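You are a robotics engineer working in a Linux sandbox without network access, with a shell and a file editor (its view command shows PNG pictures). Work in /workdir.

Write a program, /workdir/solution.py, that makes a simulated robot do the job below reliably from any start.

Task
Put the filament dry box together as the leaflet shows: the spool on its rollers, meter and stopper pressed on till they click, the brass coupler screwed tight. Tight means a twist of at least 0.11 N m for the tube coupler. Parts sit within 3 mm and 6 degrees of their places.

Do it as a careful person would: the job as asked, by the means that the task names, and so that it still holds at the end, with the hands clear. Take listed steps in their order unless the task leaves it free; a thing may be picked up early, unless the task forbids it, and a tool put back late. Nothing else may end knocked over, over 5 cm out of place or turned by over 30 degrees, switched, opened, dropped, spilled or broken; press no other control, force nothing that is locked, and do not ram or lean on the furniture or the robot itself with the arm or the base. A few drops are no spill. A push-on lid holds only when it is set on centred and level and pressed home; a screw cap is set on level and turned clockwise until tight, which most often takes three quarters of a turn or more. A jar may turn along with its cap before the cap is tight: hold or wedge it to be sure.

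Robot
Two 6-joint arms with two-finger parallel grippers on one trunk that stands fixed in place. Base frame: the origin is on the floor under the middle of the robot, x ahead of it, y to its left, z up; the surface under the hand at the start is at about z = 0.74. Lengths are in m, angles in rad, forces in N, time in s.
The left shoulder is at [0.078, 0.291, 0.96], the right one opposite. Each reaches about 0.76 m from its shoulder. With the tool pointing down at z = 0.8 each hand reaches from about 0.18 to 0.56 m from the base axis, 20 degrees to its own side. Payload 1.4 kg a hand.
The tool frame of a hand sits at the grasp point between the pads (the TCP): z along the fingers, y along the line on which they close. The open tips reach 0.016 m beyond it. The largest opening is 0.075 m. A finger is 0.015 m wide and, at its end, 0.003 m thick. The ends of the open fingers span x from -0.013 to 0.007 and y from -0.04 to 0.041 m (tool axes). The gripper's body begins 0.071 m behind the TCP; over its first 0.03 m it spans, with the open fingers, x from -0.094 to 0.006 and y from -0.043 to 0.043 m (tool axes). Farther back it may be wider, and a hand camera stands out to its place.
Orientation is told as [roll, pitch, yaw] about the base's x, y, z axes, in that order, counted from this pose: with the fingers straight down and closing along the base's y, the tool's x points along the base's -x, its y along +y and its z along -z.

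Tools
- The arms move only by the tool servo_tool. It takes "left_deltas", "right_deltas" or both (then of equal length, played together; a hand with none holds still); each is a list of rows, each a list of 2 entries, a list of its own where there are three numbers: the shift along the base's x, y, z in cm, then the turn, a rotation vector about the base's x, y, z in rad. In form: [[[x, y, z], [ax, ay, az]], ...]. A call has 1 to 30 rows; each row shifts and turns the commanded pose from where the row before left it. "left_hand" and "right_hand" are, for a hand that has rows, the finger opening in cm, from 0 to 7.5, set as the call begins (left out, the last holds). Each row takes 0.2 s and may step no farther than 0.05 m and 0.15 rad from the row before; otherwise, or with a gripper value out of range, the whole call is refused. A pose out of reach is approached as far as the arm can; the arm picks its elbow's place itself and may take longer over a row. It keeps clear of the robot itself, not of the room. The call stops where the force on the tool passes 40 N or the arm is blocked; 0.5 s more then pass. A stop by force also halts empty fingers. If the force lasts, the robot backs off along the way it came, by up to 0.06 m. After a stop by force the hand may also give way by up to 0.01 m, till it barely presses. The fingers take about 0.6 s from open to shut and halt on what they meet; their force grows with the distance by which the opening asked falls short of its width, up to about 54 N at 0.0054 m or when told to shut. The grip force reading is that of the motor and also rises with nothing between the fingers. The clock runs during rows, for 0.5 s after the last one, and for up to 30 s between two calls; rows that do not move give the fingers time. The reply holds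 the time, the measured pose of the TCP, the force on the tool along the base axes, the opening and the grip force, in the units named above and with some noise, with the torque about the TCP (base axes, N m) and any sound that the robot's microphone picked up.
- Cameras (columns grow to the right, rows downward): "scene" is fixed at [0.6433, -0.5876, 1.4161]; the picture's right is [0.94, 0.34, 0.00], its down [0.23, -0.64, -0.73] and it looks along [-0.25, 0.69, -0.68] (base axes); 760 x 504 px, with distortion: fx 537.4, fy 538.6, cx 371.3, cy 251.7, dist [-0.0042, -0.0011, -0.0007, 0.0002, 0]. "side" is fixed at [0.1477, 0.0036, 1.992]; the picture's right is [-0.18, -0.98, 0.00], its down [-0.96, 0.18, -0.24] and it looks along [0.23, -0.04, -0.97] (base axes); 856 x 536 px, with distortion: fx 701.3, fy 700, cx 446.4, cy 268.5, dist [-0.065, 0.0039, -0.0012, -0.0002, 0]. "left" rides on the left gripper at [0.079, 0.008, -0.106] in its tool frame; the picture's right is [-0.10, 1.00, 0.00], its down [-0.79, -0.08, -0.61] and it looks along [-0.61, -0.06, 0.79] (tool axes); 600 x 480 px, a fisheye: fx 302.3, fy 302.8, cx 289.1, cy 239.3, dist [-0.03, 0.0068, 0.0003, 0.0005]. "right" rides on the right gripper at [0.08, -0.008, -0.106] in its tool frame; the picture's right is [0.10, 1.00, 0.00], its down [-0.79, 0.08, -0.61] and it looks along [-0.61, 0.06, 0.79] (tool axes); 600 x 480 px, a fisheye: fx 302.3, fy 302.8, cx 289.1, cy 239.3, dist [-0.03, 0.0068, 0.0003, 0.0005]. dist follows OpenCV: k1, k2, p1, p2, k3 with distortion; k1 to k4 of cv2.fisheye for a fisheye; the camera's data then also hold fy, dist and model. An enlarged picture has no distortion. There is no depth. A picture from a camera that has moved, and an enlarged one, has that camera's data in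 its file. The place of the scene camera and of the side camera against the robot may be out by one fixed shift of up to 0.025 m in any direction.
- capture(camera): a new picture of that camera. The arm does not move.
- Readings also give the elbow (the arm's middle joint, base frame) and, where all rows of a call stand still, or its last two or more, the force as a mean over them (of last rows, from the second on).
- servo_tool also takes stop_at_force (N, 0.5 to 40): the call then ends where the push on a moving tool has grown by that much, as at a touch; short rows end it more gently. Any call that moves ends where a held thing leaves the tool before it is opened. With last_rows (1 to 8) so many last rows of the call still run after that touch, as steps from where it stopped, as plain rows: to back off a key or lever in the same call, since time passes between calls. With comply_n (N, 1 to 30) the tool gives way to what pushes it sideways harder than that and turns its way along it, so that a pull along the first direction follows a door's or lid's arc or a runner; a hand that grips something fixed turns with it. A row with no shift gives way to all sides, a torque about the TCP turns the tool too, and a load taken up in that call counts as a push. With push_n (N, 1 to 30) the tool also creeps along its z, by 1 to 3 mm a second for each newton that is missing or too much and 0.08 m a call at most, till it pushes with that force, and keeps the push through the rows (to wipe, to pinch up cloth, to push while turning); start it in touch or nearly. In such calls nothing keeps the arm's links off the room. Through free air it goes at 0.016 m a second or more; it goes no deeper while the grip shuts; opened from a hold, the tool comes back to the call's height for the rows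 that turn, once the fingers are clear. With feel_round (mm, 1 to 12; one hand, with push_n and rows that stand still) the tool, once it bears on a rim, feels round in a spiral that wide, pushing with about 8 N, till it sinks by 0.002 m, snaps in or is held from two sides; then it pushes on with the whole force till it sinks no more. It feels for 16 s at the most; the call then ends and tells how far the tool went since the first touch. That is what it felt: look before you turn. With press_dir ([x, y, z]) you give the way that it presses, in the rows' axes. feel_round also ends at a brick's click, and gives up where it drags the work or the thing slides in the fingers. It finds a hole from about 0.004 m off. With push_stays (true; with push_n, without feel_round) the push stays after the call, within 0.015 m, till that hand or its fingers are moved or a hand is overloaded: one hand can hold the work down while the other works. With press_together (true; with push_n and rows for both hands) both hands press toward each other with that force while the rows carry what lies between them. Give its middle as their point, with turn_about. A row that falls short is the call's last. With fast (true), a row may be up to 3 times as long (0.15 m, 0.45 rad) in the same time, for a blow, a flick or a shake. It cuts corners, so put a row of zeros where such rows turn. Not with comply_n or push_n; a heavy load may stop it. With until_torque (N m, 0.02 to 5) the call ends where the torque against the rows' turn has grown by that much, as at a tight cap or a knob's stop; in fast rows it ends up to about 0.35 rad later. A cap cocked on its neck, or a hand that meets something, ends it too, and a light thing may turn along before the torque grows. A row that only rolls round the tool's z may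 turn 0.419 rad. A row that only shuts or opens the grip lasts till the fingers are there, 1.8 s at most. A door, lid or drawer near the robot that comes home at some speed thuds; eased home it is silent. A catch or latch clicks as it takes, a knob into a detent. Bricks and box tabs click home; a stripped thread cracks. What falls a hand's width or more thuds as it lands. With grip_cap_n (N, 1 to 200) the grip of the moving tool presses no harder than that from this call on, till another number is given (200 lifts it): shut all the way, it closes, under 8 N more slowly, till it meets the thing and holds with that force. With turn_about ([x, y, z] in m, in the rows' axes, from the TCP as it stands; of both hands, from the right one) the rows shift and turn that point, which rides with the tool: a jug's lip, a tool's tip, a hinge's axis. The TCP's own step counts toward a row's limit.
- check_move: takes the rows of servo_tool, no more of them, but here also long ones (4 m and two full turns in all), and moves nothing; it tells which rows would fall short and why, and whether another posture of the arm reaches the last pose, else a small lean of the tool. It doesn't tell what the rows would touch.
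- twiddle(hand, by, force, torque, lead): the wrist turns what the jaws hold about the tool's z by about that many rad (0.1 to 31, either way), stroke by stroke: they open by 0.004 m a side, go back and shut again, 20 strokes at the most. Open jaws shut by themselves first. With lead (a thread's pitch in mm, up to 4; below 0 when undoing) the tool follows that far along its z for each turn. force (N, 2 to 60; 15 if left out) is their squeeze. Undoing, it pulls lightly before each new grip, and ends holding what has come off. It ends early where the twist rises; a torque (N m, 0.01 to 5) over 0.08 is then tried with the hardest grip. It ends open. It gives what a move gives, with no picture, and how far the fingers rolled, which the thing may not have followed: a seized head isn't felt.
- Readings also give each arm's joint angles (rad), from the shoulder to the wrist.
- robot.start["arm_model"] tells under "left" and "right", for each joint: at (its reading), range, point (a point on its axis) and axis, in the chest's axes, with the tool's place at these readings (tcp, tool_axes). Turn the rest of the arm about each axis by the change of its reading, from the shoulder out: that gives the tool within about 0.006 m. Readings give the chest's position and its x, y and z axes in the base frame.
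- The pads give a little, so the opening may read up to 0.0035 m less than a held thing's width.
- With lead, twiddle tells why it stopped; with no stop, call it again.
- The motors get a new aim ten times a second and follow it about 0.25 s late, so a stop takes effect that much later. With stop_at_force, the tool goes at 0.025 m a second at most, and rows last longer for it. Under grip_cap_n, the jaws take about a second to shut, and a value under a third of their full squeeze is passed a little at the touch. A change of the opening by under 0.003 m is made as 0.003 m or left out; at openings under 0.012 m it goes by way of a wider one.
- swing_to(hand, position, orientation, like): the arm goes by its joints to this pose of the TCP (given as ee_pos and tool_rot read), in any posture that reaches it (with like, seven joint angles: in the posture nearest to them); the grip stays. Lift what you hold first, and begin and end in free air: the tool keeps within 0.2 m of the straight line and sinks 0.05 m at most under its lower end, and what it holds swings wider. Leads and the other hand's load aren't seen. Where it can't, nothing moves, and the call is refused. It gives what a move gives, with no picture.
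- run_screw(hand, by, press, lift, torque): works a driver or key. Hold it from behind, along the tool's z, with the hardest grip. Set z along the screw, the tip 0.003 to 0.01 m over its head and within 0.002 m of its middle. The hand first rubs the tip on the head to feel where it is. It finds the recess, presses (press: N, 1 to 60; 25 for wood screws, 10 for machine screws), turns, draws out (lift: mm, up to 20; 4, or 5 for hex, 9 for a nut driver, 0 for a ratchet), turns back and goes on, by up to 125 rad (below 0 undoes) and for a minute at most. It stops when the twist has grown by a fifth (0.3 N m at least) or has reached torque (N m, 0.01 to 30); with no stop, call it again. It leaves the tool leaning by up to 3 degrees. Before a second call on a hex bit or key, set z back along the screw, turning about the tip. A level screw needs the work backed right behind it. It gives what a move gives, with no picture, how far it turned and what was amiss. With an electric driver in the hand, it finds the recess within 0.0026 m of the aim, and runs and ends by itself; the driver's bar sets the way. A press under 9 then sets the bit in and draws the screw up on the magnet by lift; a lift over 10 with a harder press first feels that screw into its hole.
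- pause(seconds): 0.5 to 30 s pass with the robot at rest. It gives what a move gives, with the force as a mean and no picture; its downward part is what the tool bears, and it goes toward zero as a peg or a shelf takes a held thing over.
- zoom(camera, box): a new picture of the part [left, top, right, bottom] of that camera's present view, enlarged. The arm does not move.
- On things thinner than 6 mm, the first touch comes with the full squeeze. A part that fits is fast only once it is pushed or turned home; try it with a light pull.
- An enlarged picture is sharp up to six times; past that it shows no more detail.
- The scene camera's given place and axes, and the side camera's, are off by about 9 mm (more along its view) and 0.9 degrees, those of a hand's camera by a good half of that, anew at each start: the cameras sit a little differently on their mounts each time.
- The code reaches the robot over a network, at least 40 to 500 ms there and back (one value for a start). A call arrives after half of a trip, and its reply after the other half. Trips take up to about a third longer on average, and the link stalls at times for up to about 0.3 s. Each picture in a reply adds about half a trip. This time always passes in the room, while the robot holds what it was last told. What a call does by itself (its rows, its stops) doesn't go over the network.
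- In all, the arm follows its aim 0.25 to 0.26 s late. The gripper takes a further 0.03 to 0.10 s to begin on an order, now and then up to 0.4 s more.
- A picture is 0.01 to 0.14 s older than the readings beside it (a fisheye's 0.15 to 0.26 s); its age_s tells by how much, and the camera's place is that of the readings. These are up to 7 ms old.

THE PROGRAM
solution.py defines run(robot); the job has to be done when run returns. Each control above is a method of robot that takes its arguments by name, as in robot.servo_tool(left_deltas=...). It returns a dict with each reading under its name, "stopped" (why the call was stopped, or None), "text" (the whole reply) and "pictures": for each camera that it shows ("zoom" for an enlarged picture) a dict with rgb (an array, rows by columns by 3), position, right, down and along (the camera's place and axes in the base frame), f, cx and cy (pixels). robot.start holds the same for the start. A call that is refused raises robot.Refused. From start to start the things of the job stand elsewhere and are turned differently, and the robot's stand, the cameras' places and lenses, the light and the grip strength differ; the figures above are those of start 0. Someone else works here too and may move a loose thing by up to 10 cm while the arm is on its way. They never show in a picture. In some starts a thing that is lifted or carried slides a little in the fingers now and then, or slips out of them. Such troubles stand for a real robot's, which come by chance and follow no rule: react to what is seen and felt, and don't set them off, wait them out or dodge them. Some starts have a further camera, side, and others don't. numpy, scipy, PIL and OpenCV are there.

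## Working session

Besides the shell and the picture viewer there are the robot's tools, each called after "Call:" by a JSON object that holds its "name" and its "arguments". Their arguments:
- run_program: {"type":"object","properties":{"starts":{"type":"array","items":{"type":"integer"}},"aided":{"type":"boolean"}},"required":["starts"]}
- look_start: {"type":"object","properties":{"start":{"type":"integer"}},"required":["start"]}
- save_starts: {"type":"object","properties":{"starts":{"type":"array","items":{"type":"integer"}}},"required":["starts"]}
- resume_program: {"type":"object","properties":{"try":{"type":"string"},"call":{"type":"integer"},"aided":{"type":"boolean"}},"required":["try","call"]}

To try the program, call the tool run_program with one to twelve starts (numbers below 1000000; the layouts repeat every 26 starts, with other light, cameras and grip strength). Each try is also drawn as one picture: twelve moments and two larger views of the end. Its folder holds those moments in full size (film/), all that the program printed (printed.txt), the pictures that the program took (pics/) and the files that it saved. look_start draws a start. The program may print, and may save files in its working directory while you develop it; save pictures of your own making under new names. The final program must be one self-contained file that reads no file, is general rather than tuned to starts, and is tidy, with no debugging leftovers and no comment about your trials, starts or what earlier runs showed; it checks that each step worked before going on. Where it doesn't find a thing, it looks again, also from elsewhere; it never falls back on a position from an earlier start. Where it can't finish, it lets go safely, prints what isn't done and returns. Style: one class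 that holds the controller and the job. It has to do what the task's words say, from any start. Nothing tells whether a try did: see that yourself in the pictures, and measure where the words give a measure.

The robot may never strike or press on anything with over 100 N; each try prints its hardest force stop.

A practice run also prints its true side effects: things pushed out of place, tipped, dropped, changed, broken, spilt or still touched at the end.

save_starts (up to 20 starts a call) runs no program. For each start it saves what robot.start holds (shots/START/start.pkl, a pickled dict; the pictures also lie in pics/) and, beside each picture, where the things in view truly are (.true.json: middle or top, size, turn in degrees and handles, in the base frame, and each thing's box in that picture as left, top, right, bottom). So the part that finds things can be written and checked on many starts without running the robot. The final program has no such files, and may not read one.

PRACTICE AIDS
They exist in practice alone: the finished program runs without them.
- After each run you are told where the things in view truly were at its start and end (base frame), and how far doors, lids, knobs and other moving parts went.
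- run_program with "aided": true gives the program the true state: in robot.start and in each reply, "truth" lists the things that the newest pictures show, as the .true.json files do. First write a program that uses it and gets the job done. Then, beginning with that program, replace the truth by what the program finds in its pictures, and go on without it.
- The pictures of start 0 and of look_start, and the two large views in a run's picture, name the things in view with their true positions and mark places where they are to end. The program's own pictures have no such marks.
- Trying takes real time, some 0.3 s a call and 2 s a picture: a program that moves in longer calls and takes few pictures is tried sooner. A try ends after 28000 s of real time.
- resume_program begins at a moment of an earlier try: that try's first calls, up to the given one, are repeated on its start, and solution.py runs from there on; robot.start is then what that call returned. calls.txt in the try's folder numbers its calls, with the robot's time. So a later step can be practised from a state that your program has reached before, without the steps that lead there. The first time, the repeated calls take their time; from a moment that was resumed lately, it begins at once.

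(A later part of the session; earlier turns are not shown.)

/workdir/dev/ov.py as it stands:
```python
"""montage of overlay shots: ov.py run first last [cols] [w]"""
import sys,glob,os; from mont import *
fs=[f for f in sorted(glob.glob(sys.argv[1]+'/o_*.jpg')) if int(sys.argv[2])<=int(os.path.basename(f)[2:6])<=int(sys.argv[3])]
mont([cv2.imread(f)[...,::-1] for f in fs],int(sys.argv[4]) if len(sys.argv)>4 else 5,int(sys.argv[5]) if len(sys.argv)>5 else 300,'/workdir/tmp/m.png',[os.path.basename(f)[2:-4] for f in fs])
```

Call:
{"name": "run_program", "arguments": {"starts": [4,13,22], "aided": true}}

```text
start 4: the program ran to its end; ended at 697 s after 376 calls; force stops 0; side effects: none; picture: runs/019_start4/film.png
truly, at the start (base frame, m): roller base middle [0.486, 0.018, 0.76], turned -88.0 degrees; spool roller middle [0.472, -0.156, 0.756], turned -2.0 degrees; desiccant cartridge middle [0.583, -0.021, 0.775], turned -13.0 degrees; spool roller middle [0.445, -0.277, 0.753], turned 67.0 degrees; desiccant cartridge middle [0.33, 0.023, 0.775], turned -37.0 degrees; sample spool middle [0.542, -0.181, 0.809], turned -88.0 degrees; clear hood middle [0.475, 0.223, 0.829], turned 2.0 degrees; humidity meter middle [0.322, 0.285, 0.754], turned 134.0 degrees; outlet stopper middle [0.314, 0.135, 0.754], turned -88.0 degrees; tube coupler middle [0.385, 0.116, 0.755], turned 35.0 degrees; roller rest middle [0.386, -0.18, 0.752], turned -88.0 degrees; dry box kit board middle [0.456, 0.017, 0.743], turned -88.0 degrees; spool cradle middle [0.542, -0.181, 0.753], turned -88.0 degrees; folded blue t-shirt middle [0.455, 0.445, 0.771], turned -89.0 degrees; folded blue t-shirt middle [0.465, 0.45, 0.75], turned -91.0 degrees
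truly, at the end (base frame, m): roller base middle [0.513, 0.029, 0.76], turned -84.0 degrees; spool roller middle [0.518, -0.006, 0.768], turned 96.0 degrees; desiccant cartridge middle [0.585, -0.021, 0.775], turned -10.0 degrees; spool roller middle [0.508, 0.065, 0.777], turned -81.0 degrees; desiccant cartridge middle [0.33, 0.023, 0.775], turned -37.0 degrees; sample spool middle [0.543, -0.18, 0.809], turned -88.0 degrees; clear hood middle [0.475, 0.223, 0.829], turned 2.0 degrees; humidity meter middle [0.322, 0.285, 0.754], turned 134.0 degrees; outlet stopper middle [0.314, 0.135, 0.754], turned -88.0 degrees; tube coupler middle [0.386, 0.116, 0.755], turned 35.0 degrees; dry box kit board middle [0.457, 0.017, 0.743], turned -88.0 degrees; spool cradle middle [0.543, -0.18, 0.753], turned -88.0 degrees; roller rest middle [0.387, -0.18, 0.752], turned -88.0 degrees; dry box leaflet middle [0.762, 0.033, 0.873], turned -97.0 degrees; folded blue t-shirt middle [0.455, 0.445, 0.771], turned -89.0 degrees; folded blue t-shirt middle [0.465, 0.45, 0.75], turned -91.0 degrees

start 13: the program ran to its end; ended at 556 s after 278 calls; force stops 5, the hardest at 48 N; side effects: dry hood is still touched; dry stopper is still touched; picture: runs/019_start13/film.png
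truly, at the start (base frame, m): roller base middle [0.437, 0.079, 0.76], turned 91.0 degrees; spool roller middle [0.418, -0.252, 0.754], turned -167.0 degrees; desiccant cartridge middle [0.548, 0.09, 0.775], turned 150.0 degrees; spool roller middle [0.287, -0.153, 0.758], turned -83.0 degrees; desiccant cartridge middle [0.295, 0.287, 0.775], turned -148.0 degrees; sample spool middle [0.49, -0.15, 0.809], turned -90.0 degrees; clear hood middle [0.435, 0.255, 0.829], turned 0.0 degrees; humidity meter middle [0.423, -0.092, 0.754], turned -92.0 degrees; outlet stopper middle [0.268, 0.009, 0.754], turned -7.0 degrees; tube coupler middle [0.249, 0.186, 0.752], turned -67.0 degrees; blue t-shirt middle [0.438, -0.449, 0.777], its own corners (two of the hem, then the upper outer ends) [[0.414, -0.478, 0.745], [0.425, -0.419, 0.745], [0.408, -0.36, 0.745], [0.484, -0.495, 0.745]], the middle of its top edge [0.452, -0.422, 0.804], 19% lying open; shirt basket middle [0.43, -0.44, 0.77], turned -90.0 degrees; folded blue t-shirt middle [0.405, 0.495, 0.771], turned -89.0 degrees; dry box kit board middle [0.41, 0.05, 0.743], turned -90.0 degrees; roller rest middle [0.334, -0.145, 0.752], turned -90.0 degrees; folded blue t-shirt middle [0.415, 0.5, 0.75], turned -91.0 degrees
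truly, at the end (base frame, m): roller base middle [0.438, 0.079, 0.76], turned 91.0 degrees; spool roller middle [0.437, 0.115, 0.768], turned -89.0 degrees; desiccant cartridge middle [0.44, 0.004, 0.784], turned 90.0 degrees; spool roller middle [0.439, 0.042, 0.768], turned 91.0 degrees; desiccant cartridge middle [0.438, 0.156, 0.783], turned -90.0 degrees; sample spool middle [0.437, 0.079, 0.825], turned -89.0 degrees; clear hood middle [0.438, 0.096, 0.847], turned 90.0 degrees; humidity meter middle [0.423, -0.092, 0.754], turned -92.0 degrees; outlet stopper middle [0.459, 0.149, 0.911], turned -36.0 degrees; tube coupler middle [0.249, 0.186, 0.752], turned -67.0 degrees; dry box kit board middle [0.41, 0.05, 0.743], turned -90.0 degrees; dry box leaflet middle [0.72, 0.077, 0.873], turned -89.0 degrees; blue t-shirt middle [0.438, -0.449, 0.777], its own corners (two of the hem, then the upper outer ends) [[0.414, -0.478, 0.745], [0.425, -0.419, 0.745], [0.408, -0.36, 0.745], [0.484, -0.495, 0.745]], the middle of its top edge [0.452, -0.422, 0.804], 19% lying open; shirt basket middle [0.43, -0.44, 0.77], turned -90.0 degrees; spool cradle middle [0.491, -0.15, 0.753], turned -90.0 degrees; roller rest middle [0.334, -0.145, 0.752], turned -90.0 degrees

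start 22: the program ran to its end; ended at 1038 s after 534 calls; force stops 0; side effects: dry hood is still touched; dry stopper is still touched; picture: runs/019_start22/film.png
truly, at the start (base frame, m): roller base middle [0.454, -0.126, 0.76], turned -9.0 degrees; spool roller middle [0.293, -0.44, 0.753], turned 31.0 degrees; desiccant cartridge middle [0.493, -0.252, 0.775], turned 121.0 degrees; spool roller middle [0.427, -0.488, 0.75], turned 90.0 degrees; desiccant cartridge middle [0.248, -0.145, 0.775], turned -4.0 degrees; sample spool middle [0.463, -0.358, 0.809], turned -93.0 degrees; clear hood middle [0.442, 0.056, 0.829], turned 54.0 degrees; humidity meter middle [0.394, -0.293, 0.754], turned -98.0 degrees; outlet stopper middle [0.264, -0.271, 0.754], turned -121.0 degrees; tube coupler middle [0.306, 0.072, 0.755], turned 162.0 degrees; roller rest middle [0.307, -0.346, 0.752], turned -93.0 degrees; dry box kit board middle [0.393, -0.155, 0.743], turned -93.0 degrees; spool cradle middle [0.463, -0.358, 0.753], turned -93.0 degrees; folded blue t-shirt middle [0.405, 0.295, 0.771], turned -89.0 degrees; folded blue t-shirt middle [0.415, 0.299, 0.75], turned -91.0 degrees; dry box leaflet middle [0.694, -0.151, 0.873], turned -88.0 degrees
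truly, at the end (base frame, m): roller base middle [0.452, 0.021, 0.76], turned 61.0 degrees; spool roller middle [0.469, 0.053, 0.768], turned -119.0 degrees; desiccant cartridge middle [0.413, -0.048, 0.783], turned 61.0 degrees; spool roller middle [0.434, -0.011, 0.768], turned -119.0 degrees; desiccant cartridge middle [0.487, 0.091, 0.786], turned 62.0 degrees; sample spool middle [0.436, 0.029, 0.829], turned 63.0 degrees; clear hood middle [0.418, 0.04, 0.848], turned 63.0 degrees; humidity meter middle [0.396, -0.292, 0.754], turned -98.0 degrees; outlet stopper middle [0.433, 0.085, 0.919], turned -136.0 degrees; tube coupler middle [0.308, 0.073, 0.755], turned 162.0 degrees; folded blue t-shirt middle [0.405, 0.295, 0.771], turned -89.0 degrees; folded blue t-shirt middle [0.415, 0.299, 0.75], turned -91.0 degrees; dry box kit board middle [0.395, -0.154, 0.743], turned -93.0 degrees; dry box leaflet middle [0.694, -0.151, 0.873], turned -88.0 degrees
```

```bash
cd /workdir; for s in 4 13 22; do echo == $s; grep -E "TAKE|PLACED|Trying|Error|Trouble|FIND" runs/019_start$s/log.txt | cut -c1-150; done
```

```text
== 4
[37 92s] TAKE roller 1 right cost 0.07 width 16 tilt 8 to base
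Trying again: the roller 1 is not where it was.
[39 126s] FIND roller 1 [ 435.  -277.5  755.5]
[47 141s] TAKE roller 1 right cost 0.87 width 16 tilt 30 to base
[76 187s] TAKE roller 1 right cost 0.25 width 16 tilt 9 to base
[105 231s] TAKE roller 1 right cost 0.17 width 16 tilt 13 to base
[136 272s] TAKE roller 1 left cost 0.47 width 16 tilt 14 to base
[172 346s] TAKE roller 1 left cost 0.24 width 16 tilt 13 to base
[198 380s] PLACED roller 1 [([173.3, -37.1, 10.5], 85.0, 11), ([-36.1, -1.1, 31.5], 3.0, 163)]
[198 380s] TAKE roller 2 right cost 0.56 width 16 tilt 15 to base
Trying again: the right arm doesn't reach there.
[222 431s] TAKE roller 2 right cost 0.06 width 16 tilt 9 to base
[254 474s] TAKE roller 2 right cost 0.16 width 16 tilt 14 to base
Trying again: the roller 2 is not where it was.
[256 477s] FIND roller 2 [486.6 -11.6 770.6]
[264 492s] TAKE roller 2 right cost 0.28 width 16 tilt 14 to base
Trying again: the right arm doesn't reach there.
[269 502s] TAKE roller 2 right cost 0.44 width 16 tilt 14 to base
Trying again: the base is not where it was.
[292 537s] FIND base [482.   21.1 747.6]
[302 563s] TAKE roller 2 right cost 0.15 width 16 tilt 10 to base
Trying again: the right arm doesn't reach there.
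Trying again: the roller 2 did not stay where it was put.
[337 639s] FIND roller 2 [353.9 -77.7 758.8]
[345 652s] TAKE roller 2 right cost 0.29 width 16 tilt 13 to base
    super().install(thing); s.log('PLACED',thing.name,s.truth_rel(thing.kind.name))
    raise Trouble(f"the {thing.name} could not be fitted")
harness.Trouble: the roller 2 could not be fitted
== 13
[38 93s] TAKE roller 1 left cost 0.09 width 16 tilt 3 to base
Trying again: the left arm was stopped (out of reach).
[46 142s] TAKE roller 1 left cost 0.02 width 16 tilt 2 to base
Trying again: the left arm was stopped (out of reach).
[48 144s] TAKE roller 1 left cost 0.02 width 16 tilt 2 to base
[76 201s] PLACED roller 1 [([-330.6, 26.8, 7.5], -259.0, 12), ([-36.0, -0.4, 22.5], -1.0, 11)]
[76 201s] TAKE roller 2 right cost 0.28 width 16 tilt 15 to base
[103 249s] PLACED roller 2 [([36.0, 1.4, 22.5], -180.0, 26), ([-36.0, -0.4, 22.5], -1.0, 11)]
[103 249s] TAKE cartridge 1 left cost 0.38 width 50 tilt 20 to base
[135 303s] PLACED cartridge 1 [([-78.0, -1.6, 37.5], -1.0, 0), ([212.4, 138.3, 29.5], -239.0, 0)]
[135 303s] TAKE cartridge 2 left cost 2.65 width 22 tilt 11 to board
[157 353s] TAKE cartridge 2 left cost 0.38 width 50 tilt 11 to base
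[180 386s] PLACED cartridge 2 [([-78.0, -1.6, 37.5], -1.0, 0), ([78.0, -0.4, 37.5], -180.0, 0)]
[180 386s] TAKE spool right cost 0.11 width 44 tilt 1 to base
[210 434s] PLACED spool [([0.0, 1.0, 79.5], -180.0, 29)]
[210 434s] TAKE hood left cost 0.36 width 44 tilt 24 to base
[245 490s] PLACED hood [([-1.0, -1.0, 91.5], 0.0, 0)]
[245 490s] TAKE stopper left cost 0.53 width 17 tilt 3 to hood
Trying again: the hood is not where it was.
Trying again: the left arm was stopped (stopped in row 27 (left hand): the force on the tool passed its limit at 48 N (the readings are from after the
Trying again: the left arm was stopped (stopped in row 8 (left hand): the force on the tool passed its limit at 44 N (the readings are from after the 
Trying again: the left arm was stopped (stopped in row 9 (left hand): the arm was blocked (hand on something outside); the commanded pose is now the m
Trying again: the left arm was stopped (stopped in row 8 (left hand): the force on the tool passed its limit at 44 N (the readings are from after the 
Trying again: the left arm was stopped (stopped in row 8 (left hand): the arm was blocked (hand on something outside); the commanded pose is now the m
Trying again: the left arm was stopped (stopped in row 8 (left hand): the force on the tool passed its limit at 44 N (the readings are from after the 
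Trying again: the left arm was stopped (stopped in row 7 (left hand): the force on the tool passed its limit at 43 N (the readings are from after the 
    super().install(thing); s.log('PLACED',thing.name,s.truth_rel(thing.kind.name))
    raise Trouble(f"the {thing.name} could not be fitted")
harness.Trouble: the stopper could not be fitted
== 22
[40 100s] TAKE roller 1 right cost 0.30 width 16 tilt 5 to base
[63 167s] PLACED roller 1 [([36.3, 0.7, 22.5], 180.0, 7), ([30.0, -361.8, 4.5], 99.0, 169)]
[63 167s] TAKE roller 2 right cost 0.92 width 16 tilt 22 to base
[87 206s] PLACED roller 2 [([36.5, -0.3, 22.5], 180.0, 8), ([-36.5, 0.3, 22.5], 180.0, 169)]
[87 206s] TAKE cartridge 1 right cost 0.06 width 22 tilt 10 to base
[118 258s] PLACED cartridge 1 [([60.4, -119.0, 29.5], 130.0, 0), ([77.9, 0.2, 37.5], 1.0, 0)]
[118 258s] TAKE cartridge 2 right cost 0.27 width 50 tilt 9 to base
[145 298s] PLACED cartridge 2 [([-78.1, 0.8, 37.5], 0.0, 0), ([77.9, 0.2, 37.5], 1.0, 0)]
[145 298s] TAKE spool right cost 0.00 width 44 tilt 2 to base
[175 340s] PLACED spool [([-0.2, 1.0, 79.5], 0.0, 5)]
[175 340s] TAKE hood right cost 1.38 width 14 tilt 25 to base
[209 384s] PLACED hood [([0.0, -0.0, 91.5], 0.0, 0)]
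[209 384s] TAKE stopper right cost 0.63 width 17 tilt 9 to hood
Trying again: the stopper doesn't go in.
[278 528s] TAKE stopper right cost 0.76 width 17 tilt 11 to hood
Trying again: the stopper doesn't go in.
[346 667s] TAKE stopper right cost 0.75 width 17 tilt 11 to hood
Trying again: the stopper doesn't go in.
[410 800s] TAKE stopper right cost 0.66 width 17 tilt 9 to hood
Trying again: the stopper doesn't go in.
[484 949s] TAKE stopper right cost 0.72 width 17 tilt 11 to hood
Trying again: the hood is not where it was.
Trying again: the right arm was stopped (stopped in row 30 (right hand): the arm was blocked (hand on something outside); the commanded pose is now th
Trying again: the right arm was stopped (stopped in row 6 (right hand): the arm was blocked (hand on something outside); the commanded pose is now the
Trying again: the right arm was stopped (stopped in row 6 (right hand): the arm was blocked (hand on something outside); the commanded pose is now the
    super().install(thing); s.log('PLACED',thing.name,s.truth_rel(thing.kind.name))
    raise Trouble(f"the {thing.name} could not be fitted")
harness.Trouble: the stopper could not be fitted
```

```bash
cd /workdir; awk '/TAKE stopper/{c++} c==1' runs/019_start22/log.txt | cut -c1-260 | head -32; python3 dev/ov.py runs/019_start22 209 246 5 320
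```

```text
[209 384s] TAKE stopper right cost 0.63 width 17 tilt 9 to hood
[211 391s]   refit stopper sup 0.63 seen 0.71 moved [  2.9  -0.3  -1.2 -11.6 -35.7   5.5]
[214 395s]   settle [ 3.2 -0.6  3. ] -> [ 1.4  0.8  1.2  6.  -2.6 -4.2] 2 steps
[216 397s]   refit stopper sup 0.56 seen 0.70 moved [-0.  -1.  -1.5  0.2  0.   2.7]
[216 397s]   settle [-0.4 -0.6 -1.2] -> [-0.4 -0.6 -1.2 -1.9 -3.  -0.3] 0 steps
[219 402s]   hold open 16.2 sup 0.49 seen 0.45 moved [ 0.7  0.1  0.4 -6.  -5.7  0.5]
[222 411s]   hold open 16.2 sup 0.47 seen 0.45 moved [ 0.  -0.   0.   3.   0.9 -2.2]
[223 411s]   refit hood sup 0.60 seen 0.16 moved [-1.9 -0.1 -1.7  1.2  1.1 -3.8]
[225 413s]   hold open 16.2 sup 0.53 seen 0.45 moved [  0.   -0.   -0.1   1.4 -23.8  -0.4]
[226 413s]   refit hood sup 0.52 seen 0.12 moved [ 0.5  0.4  1.1  1.6 -0.1  1. ]
[232 422s]   settle [4.6 1.2 2.9] -> [ -0.2  -0.    0.2 -24.7  23.1   3.3] 6 steps
[234 425s]   lower: off [2.7 0.9 7.4] F [5.8 1.8 4.6] 2 steps
[237 444s]   feel (30,) moved [  1.    0.5   0.1  -4.  -29.2  30.1] F [-0.5  0.5  2.8] 18s
[237 444s]   enter False [4.  1.2 7.5]
[239 446s]   hold open 15.9 sup 0.47 seen 0.45 moved [-0.1  0.  -0.1 -3.3 13.5  1. ]
[240 446s]   refit hood sup 0.62 seen 0.17 moved [-0.3 -0.4 -1.2 -1.7  2.5  2.2]
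[242 448s]   hold open 15.9 sup 0.54 seen 0.45 moved [ 0.  -0.  -0.   1.3 -6.  -0.8]
[243 448s]   refit hood sup 0.56 seen 0.15 moved [ 1.   0.2  1.4  0.8 -1.1  1.4]
[248 455s]   settle [ 0.5 -1.1  3. ] -> [ 0.4  0.4 -0.1 -3.   7.9  9.6] 5 steps
[251 460s]   lower: off [0.4 0.4 0.9] F [6.2 2.3 3.8] 3 steps
[254 479s]   feel (30,) moved [  1.2  -0.3  -0.7  17.3 -33.7 -28.3] F [0.1 0.5 4.9] 19s
[254 479s]   enter False [2.1 0.3 0.3]
[256 481s]   hold open 15.9 sup 0.48 seen 0.45 moved [-0.   0.   0.  -1.2  2.3 -0.2]
[257 481s]   refit hood sup 0.59 seen 0.17 moved [ 0.2  0.2 -1.1 -0.9  1.   2.1]
[259 484s]   hold open 15.9 sup 0.54 seen 0.45 moved [ 0.  -0.  -0.   1.2 -0.4 -0.1]
[260 484s]   refit hood sup 0.56 seen 0.15 moved [ 0.8 -0.1  0.8  0.8 -0.8  0.2]
[261 486s]   settle [ 0.8 -0.4  1.3] -> [ -0.3  -0.5   1.3  -0.4   3.6 -10.2] 1 steps
[263 489s]   lower: off [ 0.6 -0.2  0.2] F [2.3 1.6 6.4] 2 steps
[266 507s]   feel (30,) moved [  0.5   0.2   0.2   9.6  -9.  -19.9] F [-0.1  0.2  3.6] 18s
[266 507s]   enter False [1.4 0.1 0.4]
Trying again: the stopper doesn't go in.
[271 519s]   hold open 15.9 sup 0.67 seen 0.45 moved [ 0.  -0.  -0.1  0.3 -2.3 -0.2]
```

View /workdir/tmp/m.png

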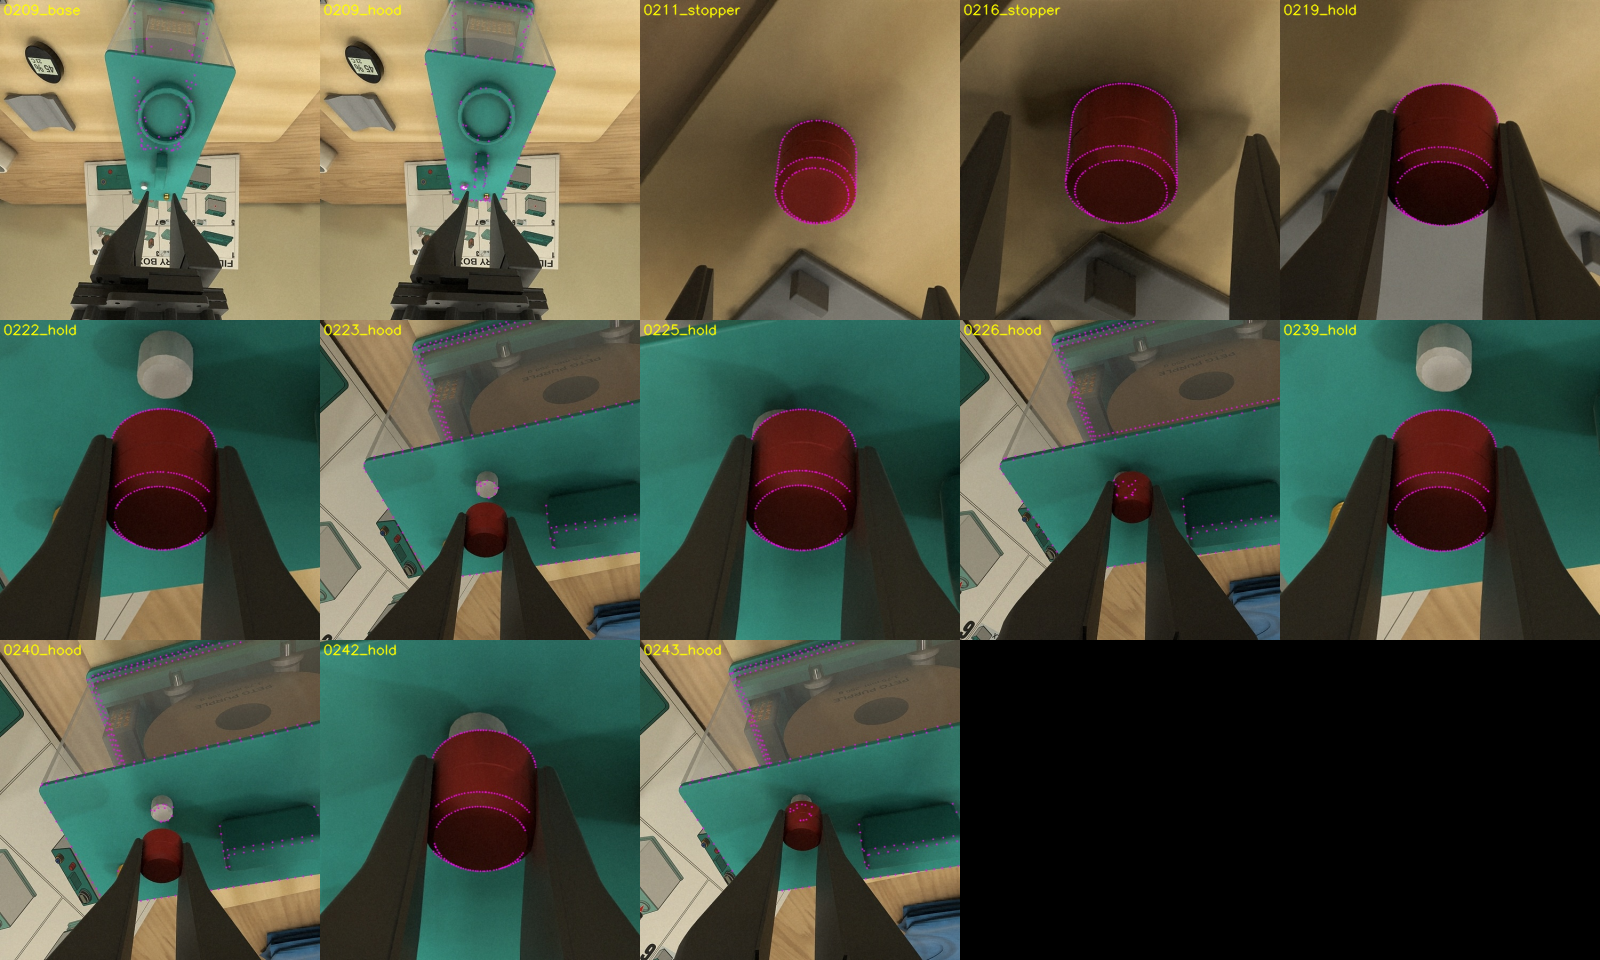

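```bash
cd /workdir && wc -l src/*.py && cat src/g_control.py
```

```text
  139 src/a_geometry.py
  239 src/b_fit.py
   82 src/c_models.py
  184 src/d_arms.py
  140 src/e_kinds.py
  154 src/f_search.py
  290 src/g_control.py
  159 src/h_survey.py
  230 src/i_hands.py
  114 src/j_job.py
 1731 total


# ---------------------------------------------------------------- the robot and its job

OPEN = 0.075
STRIDE = np.array([0.07, 0.07, 0.08, 0.1, 0.1, 0.13])      # joint travel in one row
PADDING = 0.015                                            # clearance kept on the way
STANDOFF = 0.045                                           # from here the fingers come straight in on a part
SPARE = 0.02                                               # the fingers open this much wider than a part
STROKE = 11                                                # steps of ten degrees in one turn of the wrist
DETOUR = 2.0                                               # cost of putting a part down on its way
LIKELY = 0.55                                              # least score of a thing that is searched for
SURE = 0.2                                                 # least share of edges found on a thing that is seen


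class Trouble(Exception):
    """A step that can't be done as things stand."""


class NoWay(Trouble):
    """A place that an arm can't get to."""


def rides_on(thing, carrier):
    return thing.carrier is not None and (thing.carrier is carrier or rides_on(thing.carrier, carrier))


class DryBoxJob:
    def __init__(self, robot):
        self.robot = robot
        self.random = np.random.default_rng(0)
        self.heard = ""
        self.arms = [self.new_arm(name, side) for name, side in (("left", 1), ("right", -1))]
        self.things, self.lost, self.board = {}, [], None
        self.unseen = UNSEEN
        self.sightings, self.views = [], []
        self.read(robot.start)

    # ------------------------------------------------------------ moving

    def new_arm(self, name, side):
        start = self.robot.start
        points, picture = start["arm_model"][name]["point"], start["pictures"][name]
        foot = shift(np.add(start["chest position"], [*points[0][:2], points[1][2]]))
        tool = self.reported_tool(start, name)
        mount = inverse(tool) @ lens_pose(picture)
        return Record(name=name, side=side, foot=foot, errors=np.zeros(len(ERROR_SPREAD)), held=None,
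                      command=solve_joints(inverse(foot) @ tool), play=FRICTION_LAG.copy(), droop=np.zeros(6),
                      sense=np.zeros(6), load=0.0, engaged=False,
                      lens={key: picture[key] for key in ("f", "fy", "cx", "cy", "dist", "model")},
                      size=np.array(picture["rgb"].shape[1::-1]), reported_mount=mount, mount=mount, tones=[])

    @staticmethod
    def reported_tool(reply, name):
        rotation = Rotation.from_euler("xyz", reply[name + "_tool_rot"]).as_matrix() @ np.diag([-1, 1, -1])
        return pose(rotation, reply[name + "_ee_pos"])

    @staticmethod
    def note_tool(arm, tool):
        arm.reading = solve_joints(inverse(arm.foot) @ tool)
        arm.joints = arm.reading - BACKLASH * np.tanh((arm.command - arm.reading) / 0.003)
        if arm.held is not None:
            arm.held.pose = true_tool(arm) @ arm.grasp

    def read(self, reply):
        self.reply = reply
        self.heard += reply.get("text", "")
        for arm in self.arms:
            self.note_tool(arm, self.reported_tool(reply, arm.name))
            arm.opening = reply[arm.name + "_opening"]
            arm.force = np.array(reply.get(arm.name + "_mean force", reply[arm.name + "_ft_force"]))
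            arm.torque = np.array(reply[arm.name + "_wrist_torque"])

    def send(self, arm, commands, **options):
        """Play joint commands as rows of the servo; returns whether a stop that the options ask for ended them."""
        rows, last = [], link_frames(arm.command)[-1]
        for command, tool in zip(commands, link_frames(np.array(commands))[-1]):
            step, last = between(last, tool), tool
            parts = int(max(length(step[:3]) / 0.048, length(step[3:]) / 0.145)) + 1
            rows += [(command, [list(step[:3] * 100 / parts), list(step[3:] / parts)])] * parts
        for k in range(0, len(rows), 30):
            reply = self.robot.servo_tool(**{arm.name + "_deltas": [row for _, row in rows[k:k + 30]]}, **options)
            arm.command = rows[k:k + 30][-1][0]
            self.read(reply)
            stopped = reply["stopped"] or ("out of reach" if "out of reach" in reply["text"] else "")
            if "pose is now the measured one" in stopped:
                arm.command, arm.sense = arm.reading, np.zeros(6)
            elif stopped or "push_n" in options:
                self.regain(arm)
            if arm.held is not None and arm.opening < arm.width - 4 * MM:
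                thing, arm.held, arm.load = arm.held, None, 0.0
                raise self.missing(thing, "slipped out of the fingers")
            if stopped and options.keys() & {"push_n", "until_torque"}:
                return True
            if stopped:
                raise Trouble(f"the {arm.name} arm was stopped ({stopped})")
        return False

    def missing(self, thing, how="is not where it was"):
        """Note that a thing has to be looked for; returns the trouble to raise."""
        self.lost.append(thing)
        return Trouble(f"the {thing.name} {how}")

    def regain(self, arm):
        """After a stop the servo's aim is unknown: set it anew to where the arm stands."""
        arm.command, arm.sense = arm.reading, np.zeros(6)
        try:
            self.read(self.robot.swing_to(hand=arm.name, position=self.reply[arm.name + "_ee_pos"],
                                          orientation=self.reply[arm.name + "_tool_rot"],
                                          like=self.reply[arm.name + "_joint angles"]))
        except self.robot.Refused:
            pass

    @staticmethod
    def give(arm, joints, point, force):
        """How far the joints' aim has to lead them for the tool to exert a force at a point of its frame."""
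        return tool_slopes(arm, joints, carry(true_tool(arm, joints), point))[:3].T @ force / STIFFNESS

    def slack(self, arm, joints):
        """The lead of the joints' aim at which they bear the load and their friction is idle."""
        if arm.held is None:
            return arm.droop
        return arm.droop + self.give(arm, joints, carry(arm.grasp, arm.held.kind.shape.centre), Z * arm.load)

    def drive(self, arm, path, fine=False, free=True, **options):
        """Take the links along a path of joint angles, leading each joint by its friction lag.

        On a fine move a joint that keeps its direction keeps its lag. In free air the lag that is left at the end
        refines what is known of the friction and the load.
        """
        path = np.array(path)
        moving = np.abs(path - arm.joints).max(0) > (1e-4 if fine else 0.002)
        commands, before, lag, earlier = [arm.command], arm.joints, arm.command - arm.joints, arm.sense
        for joints in path:
            arm.sense = np.where(moving & (np.abs(joints - before) > 1e-5), np.sign(joints - before), arm.sense)
            lead = np.where(fine & (arm.sense == earlier), lag, self.slack(arm, joints) + arm.sense * arm.play)
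            commands.append(np.where(moving, joints + lead, commands[-1]))
            before = joints
        stopped = self.send(arm, commands[1:] + commands[-1:] * 2, **options)
        if free and not fine:
            short = np.clip(before - arm.joints, -0.02, 0.02) * moving
            arm.droop = arm.droop + 0.5 * short
            arm.play = arm.play + 0.1 * short * arm.sense
        return stopped

    def glide(self, arm, goal, pace=0.012, **options):
        """Take the tool to a pose along a straight line, by so many metres a row."""
        start = true_tool(arm)
        step = between(start, goal)
        count = int(max(length(step[:3]), length(step[3:]) * 0.2) / pace) + 1
        path = joints_for(arm, np.array([nudged(start, step * k / count) for k in range(count + 1)]))
        if joint_room(path[1:]).min() < 0.005:
            raise NoWay(f"the {arm.name} arm doesn't reach there")
        self.drive(arm, path[1:] - path[0] + arm.joints, **options)

    def settle(self, arm, goal, point=PAD, within=(0.8 * MM, 2.5 * MM, 0.03), tries=6):
        """Bring a point of the tool to its place at a goal, within a level, a vertical and an angular tolerance.

        Every joint that moves adds scatter, the more if it turns back, so only those move that are worth it.
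        """
        scale = np.repeat(within, [2, 1, 3])
        for _ in range(tries):
            tool = true_tool(arm)
            error = np.r_[carry(goal, point) - carry(tool, point), between(tool, goal)[3:]] / scale
            slopes = tool_slopes(arm, arm.joints, carry(tool, point)) / scale[:, None]
            options = []
            for chosen in itertools.product((0, 1), repeat=6):
                used = slopes * chosen
                step = np.linalg.solve(used.T @ used + np.eye(6) * 400, used.T @ error)
                scatter = np.where(step * arm.sense > 0, 0.0012, 0.0028) * length(used.T)
                options.append((length(np.r_[error - used @ step, scatter]), step))
            step = min(options, key=lambda option: option[0])[1]
            if length(error) < 1 or not step.any():
                break
            self.drive(arm, [arm.joints + step], fine=True)

    def relax(self, arm):
        """Take the strain out of an arm that touches something."""
        arm.sense = np.zeros(6)
        self.send(arm, [arm.joints + self.slack(arm, arm.joints)] * 2)

    def grip(self, arm, opening, **options):
        self.send(arm, [arm.command], **{arm.name + "_hand": min(opening, OPEN) * 100}, **options)

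    def obstacles(self, *excepted):
        solids = FURNITURE + self.unseen + (placed(self.board.kind.solids, self.board.pose) if self.board else [])
        for thing in self.things.values():
            if all(thing is not other for other in [*excepted, *self.lost, *(arm.held for arm in self.arms)]):
                solids = solids + placed(thing.kind.solids, thing.pose)
        return solids

    def balls_of(self, arm, opening=None):
        """The hand and what it holds, as balls in the tool frame."""
        balls = hand_balls(arm.opening if opening is None else opening)
        if arm.held is None:
            return balls
        load = arm.held.kind.balls
        return np.r_[balls, np.c_[carry(arm.grasp, load[:, :3]), load[:, 3]]]

    def route(self, arm, goal, balls):
        """Joint waypoints of a short clear way to a goal."""
        solids, start = self.obstacles(), arm.joints
        ends = arm_clearance(arm, np.array([start, goal]), balls, solids)

        def clear(origins, targets):
            path = origins[:, None] + (targets - origins)[:, None] * np.linspace(0, 1, 15)[1:, None]
            gone = [np.abs(path - end).max(-1) for end in (start, goal)]
            needed = np.minimum(PADDING, np.minimum(ends[0] + 0.06 * gone[0], ends[1] + 0.06 * gone[1]) - MM)
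            return (arm_clearance(arm, path.reshape(-1, 6), balls, solids).reshape(needed.shape) >= needed).all(1)

        def passable(way):
            marks = np.concatenate([way[:1]] + [strides(a, b, 0.5) for a, b in zip(way, way[1:])])
            return clear(marks[:-1], marks[1:]).all()

        if passable([start, goal]):
            return [goal]
        raised = [self.raised_from(arm, end, balls, solids, clear) for end in (start, goal)]
        ways = [[start, a, goal] for a in np.concatenate(raised)] + [[start, a, b, goal] for a in raised[0] for b in raised[1]]
        ways.sort(key=lambda way: (np.abs(np.diff(way, axis=0)) / STRIDE).max(1).sum() + len(way))
        for way in ways[:40] + ways[40::len(ways) // 120 + 1]:
            if passable(way):
                return way[1:]
        raise NoWay(f"no clear way for the {arm.name} arm")

    def raised_from(self, arm, end, balls, solids, clear):
        """Postures above a posture that can be reached from it in one clear move."""
        tool = true_tool(arm, end)
        heights = self.random.uniform(0.01, max(0.05, 1.12 - tool[2, 3]), 300)
        steps = self.random.normal(size=(300, 6)) * heights[:, None] * [0.35, 0.35, 0, 1, 1, 1] + heights[:, None] * np.r_[Z, 0, 0, 0]
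        joints = joints_for(arm, np.array([nudged(tool, step) for step in steps]))
        joints = joints[joint_room(joints) > 0.06][:80]
        joints = joints[arm_clearance(arm, joints, balls, solids) > PADDING][:30]
        return joints[clear(np.tile(end, (len(joints), 1)), joints)] if len(joints) else joints

    def travel(self, arm, goal, opening=None):
        """Go to a posture by a clear way, easing in and out of each leg."""
        way = [arm.joints] + self.route(arm, goal, self.balls_of(arm, max(arm.opening, opening or 0)))
        path = []
        for start, end in zip(way, way[1:]):
            count = int(1.3 * (np.abs(end - start) / STRIDE).max()) + 2
            shares = np.arange(1, count + 1) / count
            path += list(start + (end - start) * (shares - 0.6 * np.sin(2 * np.pi * shares) / (2 * np.pi))[:, None])
        self.drive(arm, path, **({} if opening is None else {arm.name + "_hand": opening * 100}))

    def park(self, arm):
        tool = standing([0.25, 0.5 * arm.side, 0.985], arm.side * 45 * DEG) @ spin(Y * np.pi)
        goal = joints_for(arm, tool)
        if np.abs(goal - arm.joints).max() > 0.15:
            self.travel(arm, goal)

    def choose(self, arm):
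        """Make room for one arm to work."""
        self.park(self.arms[arm is self.arms[0]])

    # ------------------------------------------------------------ looking

    def picture(self, arm, box=None):
        """A view from a hand's camera, whole or enlarged."""
        reply = self.robot.capture(camera=arm.name) if box is None else self.robot.zoom(camera=arm.name, box=box)
        picture = reply["pictures"][arm.name if box is None else "zoom"]
        self.note_tool(arm, lens_pose(picture) @ inverse(arm.reported_mount))
        tone = wood_tone(picture["rgb"]) if box is None or not arm.tones else None
        if tone is not None and self.board is None:
            arm.tones.append(tone)
        lens = arm.lens if box is None else {key: picture[key] for key in ("f", "cx", "cy")}
        return self.posed(Record(rgb=picture["rgb"], lens=lens, arm=arm, joints=arm.joints, opening=arm.opening))

    @staticmethod
    def posed(view):
        """The view with its camera's pose and colour balance as they are known by now."""
        tool = true_tool(view.arm, view.joints)
        view.pose, view.cache = tool @ view.arm.mount, {}
        view.blockers = [(fingers_shape(round(view.opening, 3)), tool), (PALM, tool)]
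        view.tone = np.median(view.arm.tones or [np.full(3, 5.1)], 0).astype(np.float32)
        return view

    def look_at(self, arm, point, radius):
        """An enlarged view of the ball around a point."""
        local = carry(inverse(true_tool(arm) @ arm.mount), point)
        half = np.clip(arm.lens["f"] * np.arcsin(min(1, radius / length(local))), 50, 200)
        middle = np.clip(project(arm.lens, local), half, arm.size - half)
        return self.picture(arm, [int(value) for value in np.r_[middle - half, middle + half]])

    def sight_fingers(self, arm, views):
        """Find how the camera really sits on the hand from pictures of the open fingers."""
        for view in views:
            view.pose, view.blockers = arm.reported_mount, [(PALM, np.eye(4))]
        found = fit(fingers_shape(OPEN), np.eye(4), views, [0.006] * 6, (14, 10, 6, 4, 2, 1, 0.7))
        arm.mount = inverse(found.pose) @ arm.reported_mount
        return found.support
```

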